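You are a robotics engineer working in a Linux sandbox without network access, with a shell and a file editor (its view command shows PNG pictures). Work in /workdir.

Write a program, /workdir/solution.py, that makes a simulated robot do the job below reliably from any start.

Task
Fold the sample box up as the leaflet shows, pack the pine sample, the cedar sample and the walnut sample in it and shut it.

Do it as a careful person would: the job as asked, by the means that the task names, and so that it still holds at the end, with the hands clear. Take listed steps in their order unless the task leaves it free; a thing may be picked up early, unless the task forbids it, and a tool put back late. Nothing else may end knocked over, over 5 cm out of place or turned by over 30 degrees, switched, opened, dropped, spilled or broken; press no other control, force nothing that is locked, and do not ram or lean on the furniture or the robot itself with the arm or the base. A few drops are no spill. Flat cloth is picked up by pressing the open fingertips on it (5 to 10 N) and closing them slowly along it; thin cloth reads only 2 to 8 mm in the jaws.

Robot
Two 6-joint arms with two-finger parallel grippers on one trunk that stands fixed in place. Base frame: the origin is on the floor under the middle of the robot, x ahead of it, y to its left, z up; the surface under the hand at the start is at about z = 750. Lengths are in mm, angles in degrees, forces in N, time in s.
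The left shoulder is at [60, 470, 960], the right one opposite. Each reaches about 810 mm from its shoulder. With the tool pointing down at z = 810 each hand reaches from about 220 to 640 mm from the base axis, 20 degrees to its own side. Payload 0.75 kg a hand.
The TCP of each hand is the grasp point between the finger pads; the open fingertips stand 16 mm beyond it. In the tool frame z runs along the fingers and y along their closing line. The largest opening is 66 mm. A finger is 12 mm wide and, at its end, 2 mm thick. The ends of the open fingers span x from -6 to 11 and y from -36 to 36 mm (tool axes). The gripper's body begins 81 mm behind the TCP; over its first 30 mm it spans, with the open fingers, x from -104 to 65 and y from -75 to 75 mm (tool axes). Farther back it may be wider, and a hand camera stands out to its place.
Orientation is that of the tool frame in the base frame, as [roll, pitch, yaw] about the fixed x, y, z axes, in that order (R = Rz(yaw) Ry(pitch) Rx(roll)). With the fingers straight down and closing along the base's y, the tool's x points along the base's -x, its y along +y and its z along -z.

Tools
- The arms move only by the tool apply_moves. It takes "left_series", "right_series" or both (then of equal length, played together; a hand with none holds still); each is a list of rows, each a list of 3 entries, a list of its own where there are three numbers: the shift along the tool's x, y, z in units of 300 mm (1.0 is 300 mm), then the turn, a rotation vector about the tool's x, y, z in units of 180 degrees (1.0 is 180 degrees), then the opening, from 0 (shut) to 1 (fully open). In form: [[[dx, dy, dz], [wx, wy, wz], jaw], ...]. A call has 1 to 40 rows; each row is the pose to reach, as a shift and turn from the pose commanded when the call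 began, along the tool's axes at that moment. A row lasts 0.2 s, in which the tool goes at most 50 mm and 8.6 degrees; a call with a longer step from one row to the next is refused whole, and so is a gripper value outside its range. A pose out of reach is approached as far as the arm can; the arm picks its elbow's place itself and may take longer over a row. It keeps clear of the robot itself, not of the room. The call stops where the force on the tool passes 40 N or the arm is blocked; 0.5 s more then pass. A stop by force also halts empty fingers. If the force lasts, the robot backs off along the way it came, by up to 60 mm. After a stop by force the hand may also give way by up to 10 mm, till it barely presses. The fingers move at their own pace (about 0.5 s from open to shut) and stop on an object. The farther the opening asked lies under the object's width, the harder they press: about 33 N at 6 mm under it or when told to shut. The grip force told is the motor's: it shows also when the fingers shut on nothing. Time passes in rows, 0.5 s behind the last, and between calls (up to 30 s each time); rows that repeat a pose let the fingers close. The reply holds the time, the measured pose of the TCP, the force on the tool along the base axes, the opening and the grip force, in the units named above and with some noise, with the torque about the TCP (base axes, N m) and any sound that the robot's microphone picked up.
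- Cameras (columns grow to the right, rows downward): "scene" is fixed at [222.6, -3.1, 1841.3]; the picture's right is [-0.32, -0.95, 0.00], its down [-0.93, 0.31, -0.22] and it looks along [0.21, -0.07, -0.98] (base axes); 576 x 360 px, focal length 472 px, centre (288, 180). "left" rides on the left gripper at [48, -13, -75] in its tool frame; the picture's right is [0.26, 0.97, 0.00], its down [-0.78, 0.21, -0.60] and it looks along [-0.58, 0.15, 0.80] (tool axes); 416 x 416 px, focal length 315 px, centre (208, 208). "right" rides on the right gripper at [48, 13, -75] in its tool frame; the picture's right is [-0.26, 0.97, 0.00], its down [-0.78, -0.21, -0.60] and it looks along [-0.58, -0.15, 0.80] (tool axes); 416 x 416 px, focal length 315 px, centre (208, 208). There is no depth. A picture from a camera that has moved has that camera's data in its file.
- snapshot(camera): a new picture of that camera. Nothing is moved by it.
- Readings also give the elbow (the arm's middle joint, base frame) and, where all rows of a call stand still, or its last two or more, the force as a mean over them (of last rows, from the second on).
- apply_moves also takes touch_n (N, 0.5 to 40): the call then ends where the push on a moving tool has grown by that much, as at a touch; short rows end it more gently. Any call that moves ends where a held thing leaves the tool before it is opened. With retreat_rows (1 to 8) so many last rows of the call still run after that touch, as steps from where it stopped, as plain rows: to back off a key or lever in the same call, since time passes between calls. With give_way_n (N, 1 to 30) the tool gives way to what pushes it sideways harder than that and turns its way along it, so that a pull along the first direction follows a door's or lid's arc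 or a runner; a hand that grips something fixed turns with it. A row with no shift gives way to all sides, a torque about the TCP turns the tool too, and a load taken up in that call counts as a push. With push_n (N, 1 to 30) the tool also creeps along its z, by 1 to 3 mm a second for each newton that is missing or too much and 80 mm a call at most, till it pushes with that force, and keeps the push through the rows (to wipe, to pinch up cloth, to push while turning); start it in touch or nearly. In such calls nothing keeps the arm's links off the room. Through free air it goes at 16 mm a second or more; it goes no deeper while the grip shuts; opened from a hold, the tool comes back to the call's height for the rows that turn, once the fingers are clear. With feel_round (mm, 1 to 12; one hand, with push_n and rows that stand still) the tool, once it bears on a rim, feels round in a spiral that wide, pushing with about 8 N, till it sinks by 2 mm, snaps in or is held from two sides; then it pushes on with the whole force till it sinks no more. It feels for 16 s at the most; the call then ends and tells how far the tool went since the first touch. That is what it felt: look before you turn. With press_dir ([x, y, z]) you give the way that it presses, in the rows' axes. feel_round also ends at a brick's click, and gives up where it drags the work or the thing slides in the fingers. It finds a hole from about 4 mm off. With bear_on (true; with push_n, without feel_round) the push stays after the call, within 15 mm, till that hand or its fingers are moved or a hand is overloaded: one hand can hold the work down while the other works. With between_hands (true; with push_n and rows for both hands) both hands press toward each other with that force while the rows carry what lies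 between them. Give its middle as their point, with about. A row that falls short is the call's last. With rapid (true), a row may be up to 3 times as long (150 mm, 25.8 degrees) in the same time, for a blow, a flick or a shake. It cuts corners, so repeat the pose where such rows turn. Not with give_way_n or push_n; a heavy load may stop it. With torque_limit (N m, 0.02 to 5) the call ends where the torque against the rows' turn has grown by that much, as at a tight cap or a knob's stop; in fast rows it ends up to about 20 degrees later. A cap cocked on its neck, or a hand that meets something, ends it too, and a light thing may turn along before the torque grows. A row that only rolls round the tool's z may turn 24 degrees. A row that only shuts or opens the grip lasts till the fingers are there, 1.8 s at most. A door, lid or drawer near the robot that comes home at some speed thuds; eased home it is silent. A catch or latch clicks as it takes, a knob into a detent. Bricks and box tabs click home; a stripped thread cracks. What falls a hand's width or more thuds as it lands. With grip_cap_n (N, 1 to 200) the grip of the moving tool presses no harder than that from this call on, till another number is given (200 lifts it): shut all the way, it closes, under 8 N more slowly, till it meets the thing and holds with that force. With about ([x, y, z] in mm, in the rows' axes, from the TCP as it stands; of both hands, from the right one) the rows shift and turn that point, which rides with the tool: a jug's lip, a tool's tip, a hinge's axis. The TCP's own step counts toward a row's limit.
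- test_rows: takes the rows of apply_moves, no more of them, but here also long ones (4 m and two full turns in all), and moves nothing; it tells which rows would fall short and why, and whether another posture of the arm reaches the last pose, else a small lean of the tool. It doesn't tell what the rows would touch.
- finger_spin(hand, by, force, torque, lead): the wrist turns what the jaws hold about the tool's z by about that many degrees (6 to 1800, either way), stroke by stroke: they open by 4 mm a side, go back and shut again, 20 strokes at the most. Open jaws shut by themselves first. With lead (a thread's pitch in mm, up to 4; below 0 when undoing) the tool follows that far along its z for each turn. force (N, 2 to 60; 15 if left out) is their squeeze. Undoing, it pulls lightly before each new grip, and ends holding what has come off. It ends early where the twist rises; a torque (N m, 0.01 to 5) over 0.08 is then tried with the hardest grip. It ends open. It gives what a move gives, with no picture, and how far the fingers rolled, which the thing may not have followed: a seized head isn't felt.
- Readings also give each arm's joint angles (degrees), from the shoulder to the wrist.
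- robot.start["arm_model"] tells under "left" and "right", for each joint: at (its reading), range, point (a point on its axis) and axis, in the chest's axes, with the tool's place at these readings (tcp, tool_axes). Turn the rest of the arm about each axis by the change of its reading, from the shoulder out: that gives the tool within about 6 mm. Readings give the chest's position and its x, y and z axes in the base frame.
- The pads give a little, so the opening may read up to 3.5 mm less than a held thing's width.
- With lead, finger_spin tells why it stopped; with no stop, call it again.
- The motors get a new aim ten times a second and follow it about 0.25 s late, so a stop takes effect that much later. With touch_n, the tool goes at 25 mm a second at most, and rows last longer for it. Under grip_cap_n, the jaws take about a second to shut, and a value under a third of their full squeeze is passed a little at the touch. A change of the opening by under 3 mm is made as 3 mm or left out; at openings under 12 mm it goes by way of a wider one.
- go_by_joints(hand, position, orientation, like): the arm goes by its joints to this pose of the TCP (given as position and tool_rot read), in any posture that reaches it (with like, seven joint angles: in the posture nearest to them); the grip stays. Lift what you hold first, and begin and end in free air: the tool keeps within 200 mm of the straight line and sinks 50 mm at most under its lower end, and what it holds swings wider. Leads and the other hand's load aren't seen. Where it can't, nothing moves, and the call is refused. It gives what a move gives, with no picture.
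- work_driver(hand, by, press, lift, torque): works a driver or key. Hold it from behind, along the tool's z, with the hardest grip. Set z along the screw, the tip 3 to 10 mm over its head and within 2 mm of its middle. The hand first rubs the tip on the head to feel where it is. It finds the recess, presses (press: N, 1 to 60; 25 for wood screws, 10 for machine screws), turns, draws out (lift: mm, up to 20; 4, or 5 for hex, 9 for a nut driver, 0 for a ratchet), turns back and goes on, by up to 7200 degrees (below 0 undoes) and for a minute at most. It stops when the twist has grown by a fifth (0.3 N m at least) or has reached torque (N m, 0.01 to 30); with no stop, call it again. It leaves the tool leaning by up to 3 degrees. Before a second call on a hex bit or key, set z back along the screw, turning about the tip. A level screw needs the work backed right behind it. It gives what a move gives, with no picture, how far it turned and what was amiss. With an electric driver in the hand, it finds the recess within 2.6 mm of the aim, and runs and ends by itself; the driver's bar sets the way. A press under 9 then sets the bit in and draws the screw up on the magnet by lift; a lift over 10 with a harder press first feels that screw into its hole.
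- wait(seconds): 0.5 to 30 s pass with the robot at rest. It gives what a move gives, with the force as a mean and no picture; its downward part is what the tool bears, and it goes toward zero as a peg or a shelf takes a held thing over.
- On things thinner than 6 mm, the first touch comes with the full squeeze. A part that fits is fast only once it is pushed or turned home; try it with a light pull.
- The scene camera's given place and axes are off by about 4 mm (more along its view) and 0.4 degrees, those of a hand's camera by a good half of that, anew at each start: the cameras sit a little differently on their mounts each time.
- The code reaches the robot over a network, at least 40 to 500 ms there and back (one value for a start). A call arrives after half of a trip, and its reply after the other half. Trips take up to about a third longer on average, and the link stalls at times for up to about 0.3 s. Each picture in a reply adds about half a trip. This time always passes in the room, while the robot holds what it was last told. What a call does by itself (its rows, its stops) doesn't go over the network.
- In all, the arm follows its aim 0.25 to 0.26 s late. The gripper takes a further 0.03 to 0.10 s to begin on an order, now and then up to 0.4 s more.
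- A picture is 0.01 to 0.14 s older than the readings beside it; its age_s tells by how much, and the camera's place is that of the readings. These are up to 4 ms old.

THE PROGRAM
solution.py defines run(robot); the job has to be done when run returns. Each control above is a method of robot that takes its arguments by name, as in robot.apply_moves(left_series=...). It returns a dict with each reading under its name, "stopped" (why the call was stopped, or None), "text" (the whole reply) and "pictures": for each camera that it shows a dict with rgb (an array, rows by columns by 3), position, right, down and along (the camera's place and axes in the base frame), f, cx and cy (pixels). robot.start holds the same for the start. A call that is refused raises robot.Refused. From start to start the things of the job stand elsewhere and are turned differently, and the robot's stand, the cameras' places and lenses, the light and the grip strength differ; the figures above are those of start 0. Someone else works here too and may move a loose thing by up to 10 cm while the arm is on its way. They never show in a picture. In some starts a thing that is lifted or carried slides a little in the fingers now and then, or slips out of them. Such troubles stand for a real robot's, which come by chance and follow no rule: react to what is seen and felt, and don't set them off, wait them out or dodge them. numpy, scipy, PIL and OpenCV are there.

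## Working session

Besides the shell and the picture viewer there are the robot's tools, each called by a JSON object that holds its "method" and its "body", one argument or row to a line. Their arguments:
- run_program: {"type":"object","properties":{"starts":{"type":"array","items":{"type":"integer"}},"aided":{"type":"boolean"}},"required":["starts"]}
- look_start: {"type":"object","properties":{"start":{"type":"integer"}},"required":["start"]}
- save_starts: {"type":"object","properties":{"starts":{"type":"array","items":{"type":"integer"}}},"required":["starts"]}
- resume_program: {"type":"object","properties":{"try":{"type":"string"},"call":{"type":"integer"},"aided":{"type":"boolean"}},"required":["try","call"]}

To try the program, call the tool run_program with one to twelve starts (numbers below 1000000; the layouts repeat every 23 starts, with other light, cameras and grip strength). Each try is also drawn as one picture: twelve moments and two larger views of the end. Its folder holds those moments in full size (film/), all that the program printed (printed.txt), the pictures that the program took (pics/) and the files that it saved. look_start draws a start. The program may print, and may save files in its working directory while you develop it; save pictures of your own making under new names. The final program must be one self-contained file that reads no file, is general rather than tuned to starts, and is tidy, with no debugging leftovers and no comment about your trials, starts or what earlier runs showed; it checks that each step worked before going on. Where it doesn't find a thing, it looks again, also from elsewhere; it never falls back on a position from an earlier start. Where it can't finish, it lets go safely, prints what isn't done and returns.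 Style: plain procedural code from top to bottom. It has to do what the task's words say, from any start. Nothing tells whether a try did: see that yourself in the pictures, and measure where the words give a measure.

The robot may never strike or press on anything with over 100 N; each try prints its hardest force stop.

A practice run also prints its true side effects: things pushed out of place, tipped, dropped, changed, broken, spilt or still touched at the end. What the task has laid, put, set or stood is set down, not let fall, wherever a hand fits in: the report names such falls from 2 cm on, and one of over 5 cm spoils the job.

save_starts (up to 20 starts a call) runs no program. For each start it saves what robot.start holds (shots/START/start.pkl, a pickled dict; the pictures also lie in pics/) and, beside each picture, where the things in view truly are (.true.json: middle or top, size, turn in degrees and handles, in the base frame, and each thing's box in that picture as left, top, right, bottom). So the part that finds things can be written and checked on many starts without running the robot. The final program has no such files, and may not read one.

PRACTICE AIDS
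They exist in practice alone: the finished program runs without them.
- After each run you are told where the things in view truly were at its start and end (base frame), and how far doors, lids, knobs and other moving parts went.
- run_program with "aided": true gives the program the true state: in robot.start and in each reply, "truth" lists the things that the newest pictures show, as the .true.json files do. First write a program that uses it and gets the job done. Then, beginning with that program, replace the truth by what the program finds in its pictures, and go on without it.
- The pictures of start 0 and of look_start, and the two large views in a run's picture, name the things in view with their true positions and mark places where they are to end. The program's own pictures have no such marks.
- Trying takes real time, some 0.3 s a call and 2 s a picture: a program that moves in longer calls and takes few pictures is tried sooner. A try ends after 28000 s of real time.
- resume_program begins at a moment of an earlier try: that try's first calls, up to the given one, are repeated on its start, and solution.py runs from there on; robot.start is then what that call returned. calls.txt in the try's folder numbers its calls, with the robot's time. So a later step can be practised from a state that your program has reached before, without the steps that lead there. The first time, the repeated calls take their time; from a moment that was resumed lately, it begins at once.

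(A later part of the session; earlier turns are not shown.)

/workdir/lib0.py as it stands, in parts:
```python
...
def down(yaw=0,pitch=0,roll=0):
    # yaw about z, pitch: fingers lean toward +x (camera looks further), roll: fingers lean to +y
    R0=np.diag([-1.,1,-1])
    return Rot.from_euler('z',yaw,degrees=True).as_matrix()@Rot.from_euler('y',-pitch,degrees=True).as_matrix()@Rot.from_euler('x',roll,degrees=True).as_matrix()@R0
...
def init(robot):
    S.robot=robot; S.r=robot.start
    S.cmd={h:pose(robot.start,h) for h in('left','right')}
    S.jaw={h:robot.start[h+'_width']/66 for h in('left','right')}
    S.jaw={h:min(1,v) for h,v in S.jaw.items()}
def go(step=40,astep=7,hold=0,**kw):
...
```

{"method": "run_program", "body": {
  "starts": [0],
  "aided": true
}}

```text
start 0: the program ran to its end; ended at 22 s after 26 calls; force stops 0; side effects: none; picture: runs/003_start0/film.png
truly, at the start (base frame, mm): sample box middle [456.0, 33.0, 751.0], turned -10.0 degrees; pine sample middle [325.0, -287.0, 763.0], turned -91.0 degrees; sample box inside top [456.0, 35.0, 753.0], turned -10.0 degrees; cedar sample middle [509.0, -255.0, 763.0], turned -90.0 degrees; walnut sample middle [571.0, -342.0, 763.0], turned -80.0 degrees; sample box left side middle [346.0, 53.0, 751.0], turned to 0.0 degrees (shut 90.0, open 0.0); sample box left back ear middle [367.0, 168.0, 751.0], turned to 0.0 degrees (shut 90.0, open 0.0); sample box left front ear middle [325.0, -62.0, 751.0], turned to -0.0 degrees (shut 90.0, open 0.0); sample box inner wall middle [425.0, -139.0, 751.0], turned to 0.0 degrees (shut 90.0, open 0.0); sample box wall top middle [430.0, -111.0, 751.0], turned to -0.0 degrees (shut 90.0, open 0.0); sample box back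 wall middle [477.0, 149.0, 751.0], turned to -0.0 degrees (shut 90.0, open 0.0); sample box front wall middle [435.0, -82.0, 751.0], turned to -0.0 degrees (shut 90.0, open 0.0); sample box right front ear middle [545.0, -103.0, 751.0], turned to -0.0 degrees (shut 90.0, open 0.0); sample box right side middle [566.0, 13.0, 751.0], turned to 0.0 degrees (shut 90.0, open 0.0); sample box left lid wing middle [398.0, 280.0, 751.0], turned to 0.0 degrees (shut 90.0, open 0.0); sample box right back ear middle [587.0, 128.0, 751.0], turned to 0.0 degrees (shut 90.0, open 0.0)
truly, at the end (base frame, mm): sample box middle [456.0, 33.0, 751.0], turned -10.0 degrees; pine sample middle [325.0, -287.0, 763.0], turned -91.0 degrees; sample box inside top [456.0, 35.0, 753.0], turned -10.0 degrees; cedar sample middle [509.0, -255.0, 763.0], turned -90.0 degrees; walnut sample middle [571.0, -342.0, 763.0], turned -80.0 degrees; sample box left lid wing middle [398.0, 280.0, 751.0], turned to 0.0 degrees (shut 90.0, open 0.0); sample box lid flap middle [517.0, 364.0, 751.0], turned to 0.0 degrees (shut 90.0, open 0.0); sample box lid middle [497.0, 259.0, 751.0], turned to 0.0 degrees (shut 90.0, open 0.0); sample box left back ear middle [367.0, 168.0, 751.0], turned to 0.0 degrees (shut 90.0, open 0.0); desktop computer plug middle [288.0, -710.0, 825.0], turned 90.0 degrees; sample box inner wall middle [425.0, -139.0, 751.0], turned to 0.0 degrees (shut 90.0, open 0.0); sample box right lid wing middle [598.0, 244.0, 751.0], turned to 0.0 degrees (shut 90.0, open 0.0); sample box back wall middle [477.0, 149.0, 751.0], turned to -0.0 degrees (shut 90.0, open 0.0); sample box wall top middle [430.0, -111.0, 751.0], turned to -0.0 degrees (shut 90.0, open 0.0); sample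 box front wall middle [435.0, -82.0, 751.0], turned to -0.0 degrees (shut 90.0, open 0.0); sample box left front ear middle [325.0, -62.0, 751.0], turned to -0.0 degrees (shut 90.0, open 0.0)
truly, parts that move: sample box left side turns from 90 (shut) to 0 (open) degrees: 0 at the start, 0 to 0 on the way, 0 at the end; sample box left back ear turns from 90 (shut) to 0 (open) degrees: 0 at the start, 0 to 0 on the way, 0 at the end; sample box left front ear turns from 90 (shut) to 0 (open) degrees: -0 at the start, -0 to -0 on the way, -0 at the end; sample box inner wall turns from 90 (shut) to 0 (open) degrees: 0 at the start, 0 to 0 on the way, 0 at the end; sample box wall top turns from 90 (shut) to 0 (open) degrees: -0 at the start, -0 to -0 on the way, -0 at the end; sample box back wall turns from 90 (shut) to 0 (open) degrees: -0 at the start, -0 to -0 on the way, -0 at the end; sample box front wall turns from 90 (shut) to 0 (open) degrees: -0 at the start, -0 to -0 on the way, -0 at the end; sample box right front ear turns from 90 (shut) to 0 (open) degrees: -0 at the start, -0 to -0 on the way, -0 at the end
0.0}
{'name': 'cedar sample', 'centre': [509.0, -255.0, 763.0], 'size': [100.0, 38.0, 26.0], 'yaw': -90.0, 'tilt': 0, 'foot_top_z': [750.0, 776.0]}
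{'name': 'walnut sample', 'centre': [571.0, -342.0, 763.0], 'size': [100.0, 38.0, 26.0], 'yaw': -80.0, 'tilt': 0, 'foot_top_z': [750.0, 776.0]}
{'name': 'sample box left lid wing', 'centre': [398.0, 280.0, 751.0], 'handles': [[385.0, 295.0, 751.0]], 'moves': 'turns', 'axis': [0.18, 0.98, 0.0], 'pivot': [417.0, 274.0, 751.0], 'now': 0.0, 'shut_open': [90.0, 0.0]}
{'name': 'sample box lid flap', 'centre': [517.0, 364.0, 751.0], 'handles': [[519.0, 378.0, 751.0]], 'moves': 'turns', 'axis': [0.98, -0.18, 0.0], 'pivot': [513.0, 344.0, 751.0], 'now': 0.0, 'shut_open': [90.0, 0.0]}
{'name': 'sample box lid', 'centre': [497.0, 259.0, 751.0], 'moves': 'turns', 'axis': [0.98, -0.18, 0.0], 'pivot': [482.0, 173.0, 751.0], 'now': 0.0, 'shut_open': [90.0, 0.0]}
{'name': 'sample box left back ear', 'centre': [367.0, 168.0, 751.0], 'handles': [[381.0, 188.0, 751.0]], 'moves': 'turns', 'axis': [0.98, -0.18, 0.0], 'pivot': [361.0, 140.0, 751.0], 'now': 0.0, 'shut_open': [90.0, 0.0]}
{'name': 'desktop computer plug', 'centre': [288.0, -710.0, 825.0], 'size': [36.0, 40.0, 43.0], 'yaw': 90.0, 'tilt': 90, 'foot_top_z': [805.0, 845.0]}
{'name': 'sample box inner wall', 'centre': [425.0, -139.0, 751.0], 'handles': [[421.0, -155.0, 751.0]], 'moves': 'turns', 'axis': [-0.98, 0.18, 0.0], 'pivot': [429.0, -114.0, 751.0], 'now': 0.0, 'shut_open': [90.0, 0.0]}
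{'name': 'sample box right lid wing', 'centre': [598.0, 244.0, 751.0], 'handles': [[615.0, 252.0, 751.0]], 'moves': 'turns', 'axis': [-0.18, -0.98, 0.0], 'pivot': [578.0, 244.0, 751.0], 'now': 0.0, 'shut_open': [90.0, 0.0]}
{'name': 'sample box back wall', 'centre': [477.0, 149.0, 751.0], 'moves': 'turns', 'axis': [0.98, -0.18, 0.0], 'pivot': [473.0, 123.0, 751.0], 'now': -0.0, 'shut_open': [90.0, 0.0]}
{'name': 'sample box wall top', 'centre': [430.0, -111.0, 751.0], 'moves': 'turns', 'axis': [-0.98, 0.18, 0.0], 'pivot': [430.0, -107.0, 751.0], 'now': -0.0, 'shut_open': [90.0, 0.0]}
{'name': 'sample box front wall', 'centre': [435.0, -82.0, 751.0], 'moves': 'turns', 'axis': [-0.98, 0.18, 0.0], 'pivot': [439.0, -57.0, 751.0], 'now': -0.0, 'shut_open': [90.0, 0.0]}
{'name': 'sample box left front ear', 'centre': [325.0, -62.0, 751.0], 'handles': [[331.0, -86.0, 751.0]], 'moves': 'turns', 'axis': [-0.98, 0.18, 0.0], 'pivot': [329.0, -33.0, 751.0], 'now': -0.0, 'shut_open': [90.0, 0.0]}
```

```bash
cd /workdir; ls runs/003_start0 runs/003_start0/pics runs/003_start0/film | head -80 | tr '\n' ' '; grep -v "^{'name" runs/003_start0/printed.txt | cut -c1-300; head -c 1500 runs/003_start0/calls.txt
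```

```text
runs/003_start0: calls.txt film film.png pics printed.txt solution.py  runs/003_start0/film: 00_0s.png 01_0s.png 02_6s.png 03_6s.png 04_12s.png 05_12s.png 06_19s.png 07_19s.png 08_22s.png 09_22s.png 10_22s.png 11_22s.png  runs/003_start0/pics: 000_left.json 000_left.png 000_right.json 000_right.png 000_scene.json 000_scene.png 002_left.json 002_left.png 004_left.json 004_left.png 006_left.json 006_left.png 009_left.json 009_left.png 011_left.json 011_left.png 013_left.json 013_left.png 015_left.json 015_left.png 018_left.json 018_left.png 020_left.json 020_left.png 022_left.json 022_left.png 024_left.json 024_left.png 027_right.json 027_right.png 029_scene.json 029_scene.png dict_keys(['stopped', 'text', 't', 'left_position', 'left_tool_rot', 'left_force', 'left_ft_torque', 'left_width', 'left_finger_force', 'left_joint angles', 'left_elbow', 'right_position', 'right_tool_rot', 'right_force', 'right_ft_torque', 'right_width', 'right_finger_force', 'right_joint angles', 
['Refused', 'start']
left t 1.6 cmd [500. 160. 950.] err [-1.1  0.7  4. ] rot [-0.4  0.3  0.7] F [-5.3, 4.4, 0.5] w 65.9 None
right t 1.6 cmd [ 420. -300.  980.] err [-3.3  0.9 -1.4] rot [-0.1  0.7  0. ] F [-6.0, -2.1, -2.8] w 65.9 None
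t: 1.6
left_position: [498.9, 160.7, 954.0]
left_tool_rot: [-179.6, 9.7, -179.2]
left_force: [-5.3, 4.4, 0.5]
left_ft_torque: [0.01, 0.13, 0.12]
left_width: 65.9
left_finger_force: 0.1
left_joint angles: [37.3, 32.3, 0.0, 63.5, -5.8, 76.3, 38.9]
left_elbow: [228.2, 341.9, 1181.9]
right_position: [416.7, -299.1, 978.6]
right_tool_rot: [-179.9, -0.7, -180.0]
right_force: [-6.0, -2.1, -2.8]
right_ft_torque: [-0.07, 0.11, -0.06]
right_width: 65.9
right_finger_force: 0.1
right_joint angles: [25.5, 9.0, 0.0, 94.3, 0.2, 77.4, 25.4]
right_elbow: [154.9, -424.0, 1246.8]
left joints allow a turn about the tool's z of: [210.0, -130.0]
right joints allow a turn about the tool's z of: [150.0, -200.0]
chest position: [-0.1, 0.0, 960.1]
chest axes: [[1.0, 0.0, 0.0], [0.0, 1.0, 0.0], [0.0, 0.0, 1.0]]
dict_keys(['stopped', 'text', 't', 'left_position', 'left_tool_rot', 'left_force', 'left_ft_torque', 'left_width', 'left_finger_force', 'left_joint angles', 'left_elbow', 'right_position', 'right_tool_rot', 'right_force', 'right_ft_torque', 'right_width', 'right_finger_force', 'right_joint angles', 
taken
dict_keys(['stopped', 'text', 'taken', 'truth', 'pictures'])
left t 3.0 cmd [600. 230. 960.] err [ -1.5   0.1 -11.5] rot [-0.2  1.6  0.5] F [12.8, -6.0, 0.2] w 65.9 None
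left t 4.1 cmd [620. 230. 890.] err [-3.6 -2.9  2.1] rot [-0.6  0.6 -0.3] F [-4.2, 1.9, 1.2] w 65.9 None
left t 5.5 cmd [600. 130. 960.] err [-2.5  1.3 -0.9] rot [-0.3  0.7 -0.3] F [-13.5, 10.1, -2.2] w 65.9 None
left t 6.6 cmd [620. 130. 890.] err [-3.7  0.1  0.8] rot [-0.1  0.9 -0.2] F [-11.4, 7.8, 0.1] w 65.9 None
left t 8.0 cmd [600.  30. 960.] err [  5.4  42.7 -33.5] rot [-0.1  0.9 -0.1] F [-6.2, 4.8, 0.4] w 65.9 None
left t 9.0 cmd [620.  30. 890.] err [  3.1  42.2 -22. ] rot [-0.6  0.3 -0.3] F [-0.4, 1.4, 3.2] w 65.9 None
left t 11.8 cmd [400. 330. 950.] err [  7.6  43.  -32.5] rot [-1.1  0.1  0.2] F [9.6, -3.2, -0.9] w 65.9 None
left t 13.1 cmd [400. 230. 950.] err [  4.1  46.9 -26.7] rot [-0.9  0.  -0.4] F [-9.9, 5.4, -0.8] w 65.9 None
left t 14.3 cmd [400. 130. 950.] err [  4.5  46.9 -26.7] rot [-0.6 -0.1 -0.4] F [-10.7, 6.6, -1.4] w 65.9 None
left t 15.8 cmd [400.  30. 950.] err [  5.8  44.9 -25.9] rot [-0.3  0.  -0.3] F [-12.1, 11.5, -1.6] w 65.9 None
left t 18.8 cmd [ 350.  400. 1000.] err [  6.7  43.1 -31. ] rot [-1.2  0.3 -0.1] F [7.7, -1.6, 0.8] w 65.9 None
right t 18.8 cmd [420. -80. 900.] err [ 2.8 -3.  -9.6] rot [-1.4  0.5 -0.4] F [6.9, 4.2, -0.9] w 65.9 None
right t 21.4 cmd [ 350. -400. 1000.] err [ 2.6  1.5 -0.5] rot [ 0.4  0.3 -0.3] F [6.3, 2.8, 1.9] w 65.9 None
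1 1.6 s apply_moves
2 1.6 s snapshot
3 3.0 s apply_moves
4 3.1 s snapshot
5 4.1 s apply_moves
6 4.1 s snapshot
7 5.5 s apply_moves
8 5.6 s snapshot
9 6.6 s apply_moves
10 6.7 s snapshot
11 8.0 s apply_moves
12 8.0 s snapshot
13 9.0 s apply_moves
14 9.1 s snapshot
15 11.8 s apply_moves
16 11.9 s snapshot
17 13.1 s apply_moves
18 13.1 s snapshot
19 14.3 s apply_moves
20 14.4 s snapshot
21 15.8 s apply_moves
22 15.9 s snapshot
23 18.8 s apply_moves
24 18.8 s snapshot
25 21.4 s apply_moves
26 21.5 s snapshot
```

```bash
cd /workdir; cat > mont.py <<'E'
import sys
from PIL import Image, ImageDraw
def mont(files,out,cols=3,scale=1.0):
    ims=[Image.open(f).convert('RGB') for f in files]
    w=int(max(i.width for i in ims)*scale);h=int(max(i.height for i in ims)*scale)
    W=Image.new('RGB',(w*cols,h*((len(ims)+cols-1)//cols)))
    for k,(i,f) in enumerate(zip(ims,files)):
        i=i.resize((int(i.width*scale),int(i.height*scale)),Image.LANCZOS)
        ImageDraw.Draw(i).text((3,3),f.split('/')[-1],fill=(0,255,255))
        W.paste(i,((k%cols)*w,(k//cols)*h))
    W.save(out)
if __name__=='__main__':
    mont(sys.argv[4:],sys.argv[1],int(sys.argv[2]),float(sys.argv[3]))
E
P=runs/003_start0/pics; python3 mont.py tmp/a.png 4 1 $P/0{02,04,06,09,11,13,15,18,20,22,24}_left.png $P/027_right.png
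```

```text
(no output)
```

View /workdir/tmp/a.png

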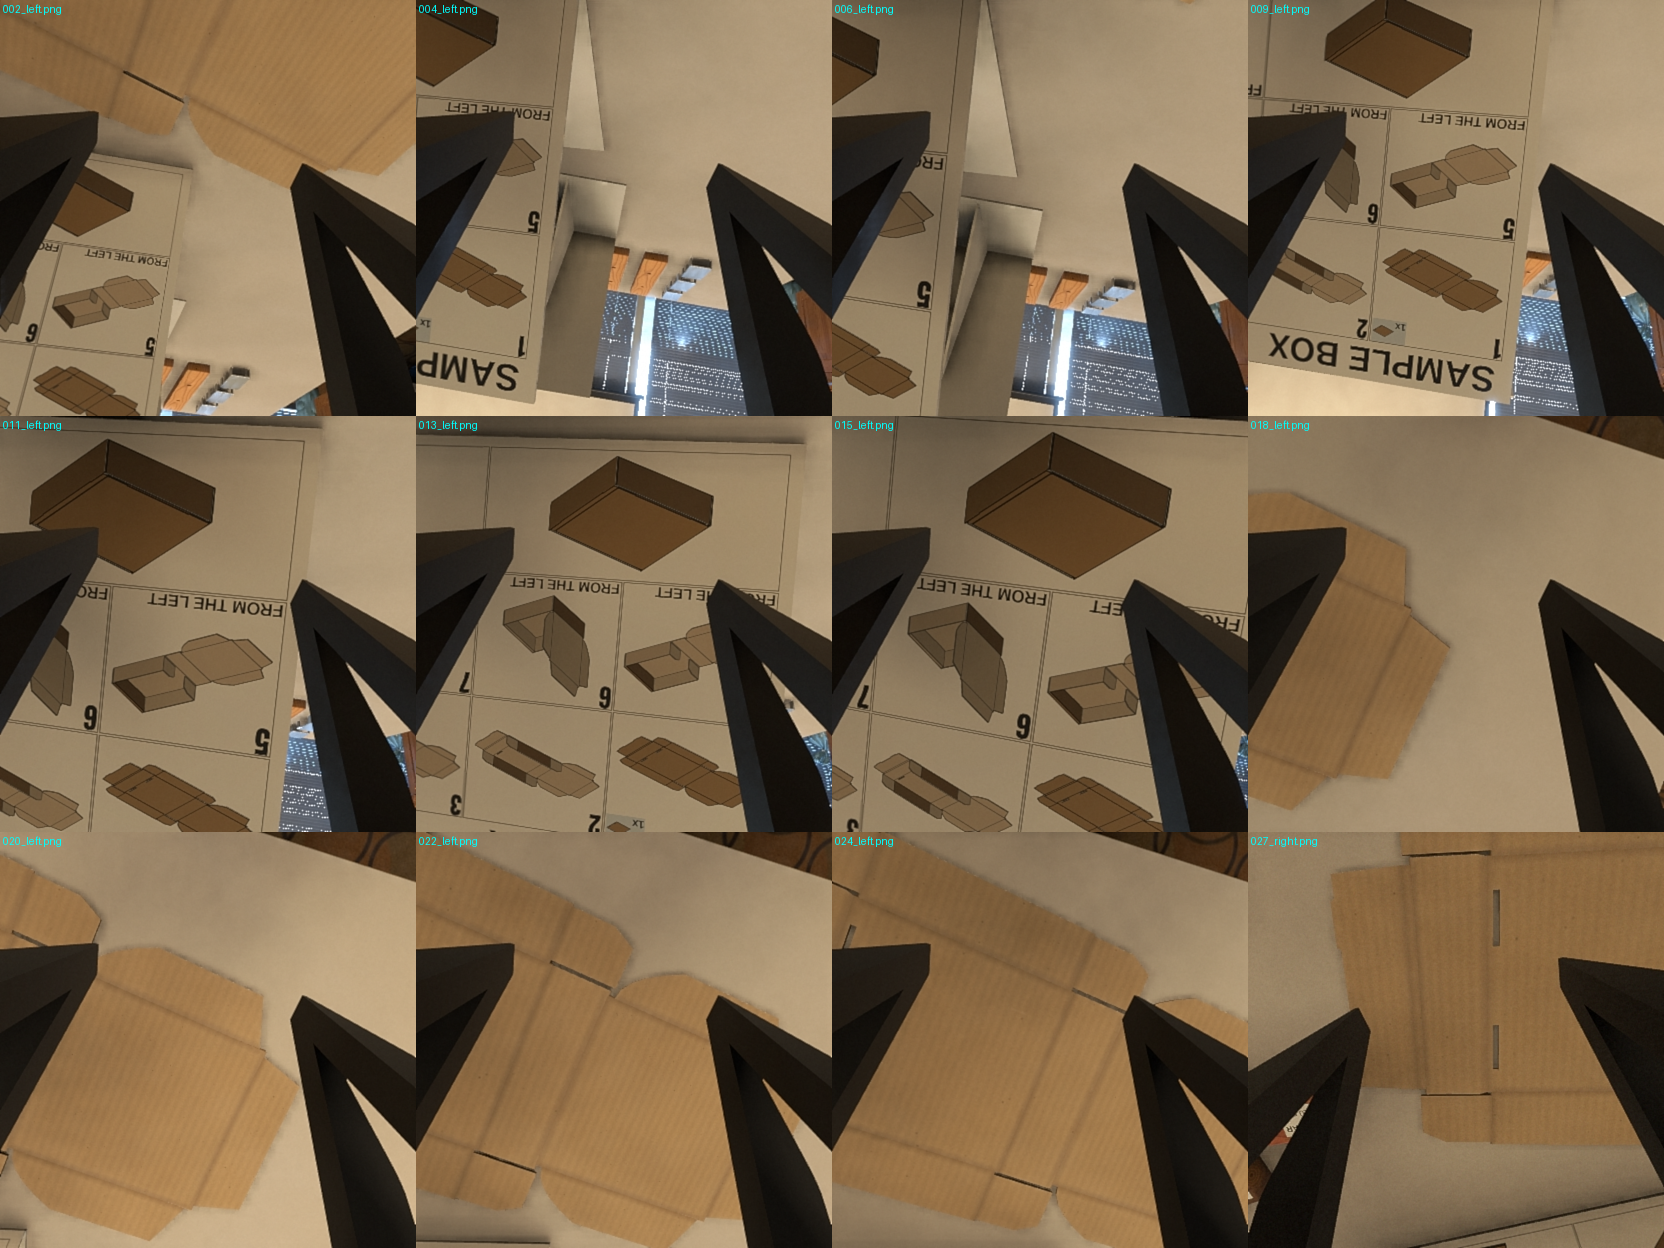

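```bash
cd /workdir; python3 -m pip list 2>/dev/null | head -40; which gcc g++ cc; cat > body.py <<'E'
def run(robot):
    init(robot)
    go(left=([400,400,1000],down(0,0),1),right=([480,-200,980],down(0,20),1))
    for y,yaw in ((-100,10),(-60,15),(-20,20)):
        go(right=([600,y,930],down(yaw,35),1)); robot.snapshot(camera='right')
        go(right=([620,y,870],down(yaw,35),1)); robot.snapshot(camera='right')
    go(right=([450,-200,980],down(0,0),1))
    # the left camera looks at the right gripper
    go(right=([430,-40,900],down(0,0,60),1),left=([400,200,1000],down(-90,0),1))
    for j in (1,0):
        for rot in (0,45,90):
            Rr=down(0,0,60)@Rot.from_euler('z',rot,degrees=True).as_matrix()
            go(right=([430,-40,900],Rr,j),left=([430,80,1000],down(-90,0),1),hold=3); robot.snapshot(camera='left'); robot.snapshot(camera='right')
    robot.snapshot(camera='scene')
E
cat lib0.py body.py > solution.py
```

```text
which: no gcc in (/usr/local/sbin:/usr/local/bin:/usr/sbin:/usr/bin:/sbin:/bin)
which: no g++ in (/usr/local/sbin:/usr/local/bin:/usr/sbin:/usr/bin:/sbin:/bin)
which: no cc in (/usr/local/sbin:/usr/local/bin:/usr/sbin:/usr/bin:/sbin:/bin)
```

{"method": "run_program", "body": {
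  "starts": [0],
  "aided": true
}}

```text
start 0: the program ran to its end; ended at 32 s after 34 calls; force stops 0; side effects: none; picture: runs/004_start0/film.png
truly, at the start (base frame, mm): sample box middle [456.0, 33.0, 751.0], turned -10.0 degrees; pine sample middle [325.0, -287.0, 763.0], turned -91.0 degrees; sample box inside top [456.0, 35.0, 753.0], turned -10.0 degrees; cedar sample middle [509.0, -255.0, 763.0], turned -90.0 degrees; walnut sample middle [571.0, -342.0, 763.0], turned -80.0 degrees; sample box left side middle [346.0, 53.0, 751.0], turned to 0.0 degrees (shut 90.0, open 0.0); sample box left back ear middle [367.0, 168.0, 751.0], turned to 0.0 degrees (shut 90.0, open 0.0); sample box left front ear middle [325.0, -62.0, 751.0], turned to -0.0 degrees (shut 90.0, open 0.0); sample box inner wall middle [425.0, -139.0, 751.0], turned to 0.0 degrees (shut 90.0, open 0.0); sample box wall top middle [430.0, -111.0, 751.0], turned to -0.0 degrees (shut 90.0, open 0.0); sample box back wall middle [477.0, 149.0, 751.0], turned to -0.0 degrees (shut 90.0, open 0.0); sample box front wall middle [435.0, -82.0, 751.0], turned to -0.0 degrees (shut 90.0, open 0.0); sample box right front ear middle [545.0, -103.0, 751.0], turned to -0.0 degrees (shut 90.0, open 0.0); sample box right side middle [566.0, 13.0, 751.0], turned to 0.0 degrees (shut 90.0, open 0.0); sample box left lid wing middle [398.0, 280.0, 751.0], turned to 0.0 degrees (shut 90.0, open 0.0); sample box right back ear middle [587.0, 128.0, 751.0], turned to 0.0 degrees (shut 90.0, open 0.0)
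truly, at the end (base frame, mm): sample box middle [456.0, 33.0, 751.0], turned -10.0 degrees; pine sample middle [325.0, -287.0, 763.0], turned -91.0 degrees; sample box inside top [456.0, 35.0, 753.0], turned -10.0 degrees; cedar sample middle [509.0, -255.0, 763.0], turned -90.0 degrees; walnut sample middle [571.0, -342.0, 763.0], turned -80.0 degrees; sample box front wall middle [435.0, -82.0, 751.0], turned to -0.0 degrees (shut 90.0, open 0.0); sample box wall top middle [430.0, -111.0, 751.0], turned to -0.0 degrees (shut 90.0, open 0.0); sample box inner wall middle [425.0, -139.0, 751.0], turned to 0.0 degrees (shut 90.0, open 0.0); sample box left front ear middle [325.0, -62.0, 751.0], turned to -0.0 degrees (shut 90.0, open 0.0); sample box left side middle [346.0, 53.0, 751.0], turned to 0.0 degrees (shut 90.0, open 0.0); sample box right front ear middle [545.0, -103.0, 751.0], turned to -0.0 degrees (shut 90.0, open 0.0); sample box right side middle [566.0, 13.0, 751.0], turned to 0.0 degrees (shut 90.0, open 0.0); sample box back wall middle [477.0, 149.0, 751.0], turned to -0.0 degrees (shut 90.0, open 0.0); sample box left back ear middle [367.0, 168.0, 751.0], turned to 0.0 degrees (shut 90.0, open 0.0); sample box right back ear middle [587.0, 128.0, 751.0], turned to 0.0 degrees (shut 90.0, open 0.0); sample box lid middle [497.0, 259.0, 751.0], turned to 0.0 degrees (shut 90.0, open 0.0)
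truly, parts that move: sample box left side turns from 90 (shut) to 0 (open) degrees: 0 at the start, 0 to 0 on the way, 0 at the end; sample box left back ear turns from 90 (shut) to 0 (open) degrees: 0 at the start, 0 to 0 on the way, 0 at the end; sample box left front ear turns from 90 (shut) to 0 (open) degrees: -0 at the start, -0 to -0 on the way, -0 at the end; sample box inner wall turns from 90 (shut) to 0 (open) degrees: 0 at the start, 0 to 0 on the way, 0 at the end; sample box wall top turns from 90 (shut) to 0 (open) degrees: -0 at the start, -0 to -0 on the way, -0 at the end; sample box back wall turns from 90 (shut) to 0 (open) degrees: -0 at the start, -0 to -0 on the way, -0 at the end; sample box front wall turns from 90 (shut) to 0 (open) degrees: -0 at the start, -0 to -0 on the way, -0 at the end; sample box right front ear turns from 90 (shut) to 0 (open) degrees: -0 at the start, -0 to -0 on the way, -0 at the end
md [ 400.  400. 1000.] err [ 1.1 -1.3 -3.9] rot [-0.8  0.4  0.4] F [9.0, -1.5, 0.9] w 65.9 None
right t 2.4 cmd [ 480. -200.  980.] err [-0.9 -4.  -0.4] rot [-0.2  0.5 -0.3] F [-7.9, -7.0, -2.2] w 65.9 None
right t 4.0 cmd [ 600. -100.  930.] err [-1.  -5.4 -2.1] rot [-0.6  0.9 -0.6] F [-12.8, -9.4, -0.9] w 65.9 None
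right t 5.1 cmd [ 620. -100.  870.] err [-3.1  1.1 -0.4] rot [-0.5  0.4  0.3] F [-5.1, -3.8, 2.1] w 65.9 None
right t 6.4 cmd [600. -60. 930.] err [-0.3 -1.2 -7.8] rot [-0.6  0.8 -0.3] F [-8.7, -7.6, -2.6] w 65.9 None
right t 7.4 cmd [620. -60. 870.] err [-2.3  0.7 -1.8] rot [-0.7  0.6 -0. ] F [-16.3, -13.0, 0.7] w 65.9 None
right t 8.5 cmd [600. -20. 930.] err [  8.3 -12.3 -12.7] rot [ 0.4 -0.5 -1.7] F [0.0, -0.4, 2.0] w 65.9 None
right t 9.6 cmd [620. -20. 870.] err [ -6.8 -13.    8.1] rot [-0.3  0.4 -1.4] F [-2.9, -3.0, 1.3] w 65.9 None
right t 12.0 cmd [ 450. -200.  980.] err [-7.9 -7.6  5. ] rot [-0.1  0.1 -1. ] F [8.7, 5.7, 0.6] w 65.9 None
left t 15.2 cmd [ 400.  200. 1000.] err [-2.   2.7  1.4] rot [-0.5  0.2  0.6] F [-8.0, 6.2, -2.6] w 65.9 None
right t 15.2 cmd [430. -40. 900.] err [ -1.7 -11.4  15.4] rot [-0.3 -0.8 -2. ] F [1.0, -0.2, 3.8] w 65.9 None
left t 17.1 cmd [ 430.   80. 1000.] err [0.1 1.4 3.6] rot [-0.4  0.1 -0.2] F [-12.4, 13.1, -5.4] w 65.9 None
right t 17.1 cmd [430. -40. 900.] err [ -2.7 -10.9  13.8] rot [-0.1 -0.4 -1.8] F [-1.0, -1.1, 2.8] w 65.9 None
left t 19.9 cmd [ 430.   80. 1000.] err [0.2 1.2 3.7] rot [-0.4  0.1 -0.2] F [-10.6, 10.7, -3.9] w 65.9 None
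right t 19.9 cmd [430. -40. 900.] err [ -3.3 -10.6  12.4] rot [-0.  -0.6 -1.5] F [-1.8, -1.9, 1.2] w 65.9 None
left t 22.7 cmd [ 430.   80. 1000.] err [0.3 1.  3.7] rot [-0.4  0.1 -0.2] F [-8.2, 9.4, -3.6] w 65.9 None
right t 22.7 cmd [430. -40. 900.] err [ -2.9 -10.1  12.7] rot [ 0.2 -0.8 -1.6] F [1.2, 0.6, 0.5] w 65.9 None
left t 26.6 cmd [ 430.   80. 1000.] err [0.4 0.9 3.7] rot [-0.4  0.  -0.2] F [-7.5, 7.2, -3.2] w 65.9 None
right t 26.6 cmd [430. -40. 900.] err [ -3.6 -10.6  11.4] rot [-0.1  0.  -1.8] F [-0.4, -0.4, 2.2] w 0.0 None
left t 29.4 cmd [ 430.   80. 1000.] err [0.3 0.9 3.8] rot [-0.4  0.  -0.2] F [-5.8, 7.4, -1.9] w 65.9 None
right t 29.4 cmd [430. -40. 900.] err [ -4.  -10.3  11.6] rot [-0.  -0.6 -1.4] F [-0.9, 0.1, 2.0] w 0.0 None
left t 32.1 cmd [ 430.   80. 1000.] err [0.3 0.9 3.7] rot [-0.4  0.  -0.2] F [-6.0, 6.3, -1.9] w 65.9 None
right t 32.1 cmd [430. -40. 900.] err [ -3.9 -10.4  11.2] rot [-0.1 -0.8 -1.4] F [-3.6, -1.5, 1.7] w 0.0 None
```

```bash
cd /workdir; ls runs/004_start0/pics/*.png | xargs -n1 basename | tr '\n' ' '; python3 -c "
import importlib
for m in 'mujoco matplotlib skimage sklearn numba torch shapely trimesh'.split():
    try: importlib.import_module(m); print(m,'yes')
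    except Exception: print(m,'no')
from PIL import Image
import glob
fs=sorted(glob.glob('runs/004_start0/pics/*right.png'))[1:7]
W=Image.new('RGB',(520*3,520*2))
for i,f in enumerate(fs): W.paste(Image.open(f).rotate(180).resize((520,520),Image.LANCZOS),(i%3*520,i//3*520))
W.save('tmp/a.png')
"; P=runs/004_start0/pics; python3 mont.py tmp/b.png 4 1 $(ls $P/*left.png | tail -6) $(ls $P/*right.png | tail -1) $(ls $P/*right.png | tail -4|head -1)
```

```text
000_left.png 000_right.png 000_scene.png 003_right.png 006_right.png 008_right.png 010_right.png 012_right.png 014_right.png 020_left.png 021_right.png 023_left.png 024_right.png 027_left.png 028_right.png 030_left.png 031_right.png 034_left.png 035_right.png 037_left.png 038_right.png 039_scene.png mujoco yes
matplotlib no
skimage no
sklearn no
numba no
torch no
shapely no
trimesh no
```

View /workdir/tmp/a.png

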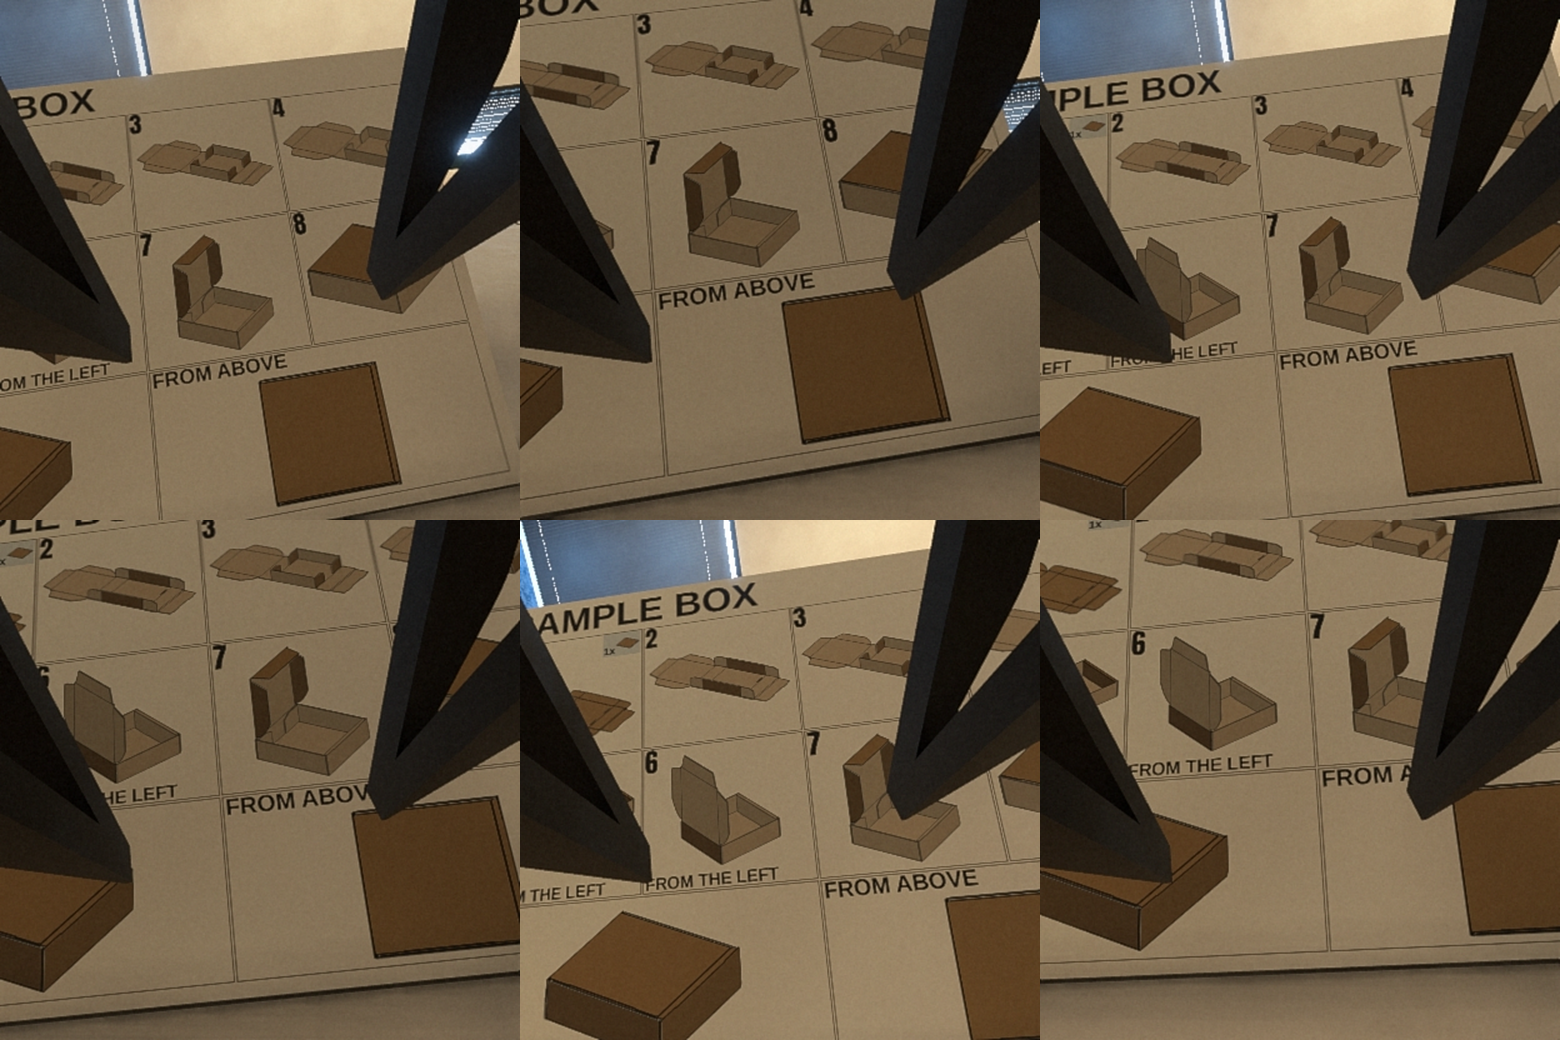

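View /workdir/tmp/b.png

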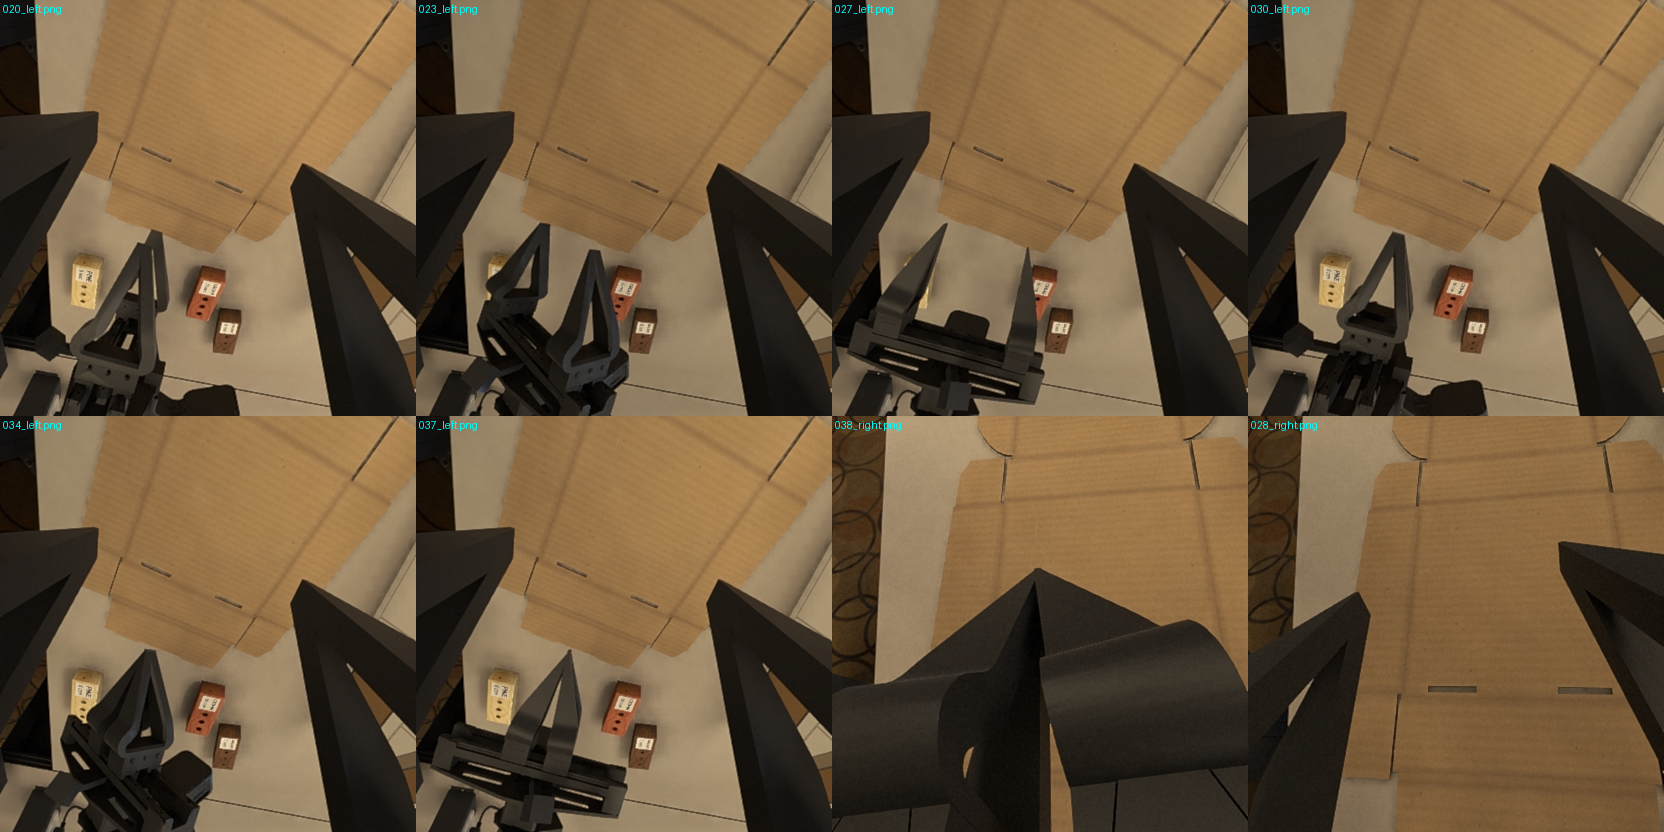

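```bash
cd /workdir
cat > rect.py <<'E'
import numpy as np, json, cv2
def loadpic(f):
    c=json.load(open(f.replace('.png','.json'))); c={k:np.array(v) for k,v in c.items()}
    c['rgb']=cv2.imread(f)[:,:,::-1].copy(); return c
def proj(c,P):
    d=P-c['position']; z=d@c['along']
    return np.stack([c['cx']+c['f']*(d@c['right'])/z,c['cy']+c['f']*(d@c['down'])/z],-1)
def rect(c,ctr,yaw,xr,yr,s,z=753):
    ys=np.arange(yr[1],yr[0],-1/s); xs=np.arange(xr[1],xr[0],-1/s)
    Y,X=np.meshgrid(ys,xs); a=np.radians(yaw)
    P=np.stack([ctr[0]+X*np.cos(a)-Y*np.sin(a),ctr[1]+X*np.sin(a)+Y*np.cos(a),X*0+z],-1)
    uv=proj(c,P).astype(np.float32)-0.5
    return cv2.remap(c['rgb'],uv[...,0],uv[...,1],cv2.INTER_CUBIC)
E
python3 - <<'E'
from rect import *
out=[]
for f in ['runs/003_start0/pics/029_scene.png','runs/003_start0/pics/027_right.png','runs/003_start0/pics/020_left.png','runs/003_start0/pics/024_left.png','runs/004_start0/pics/020_left.png','runs/004_start0/pics/028_right.png']:
    im=rect(loadpic(f),(456,33),-10.3,(-170,170),(-230,390),1.3)
    for y in (-149.5,-142.6,-91.5,91.5,142.6,316):
        for x in (-86.5,86.5): cv2.circle(im,(int((390-y)*1.3),int((170-x)*1.3)),2,(0,0,255),-1)
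    out.append(im)
cv2.imwrite('tmp/a.png',np.vstack([np.hstack(out[i:i+2]) for i in (0,2,4)])[:,:,::-1])
E
```

```text
(no output)
```

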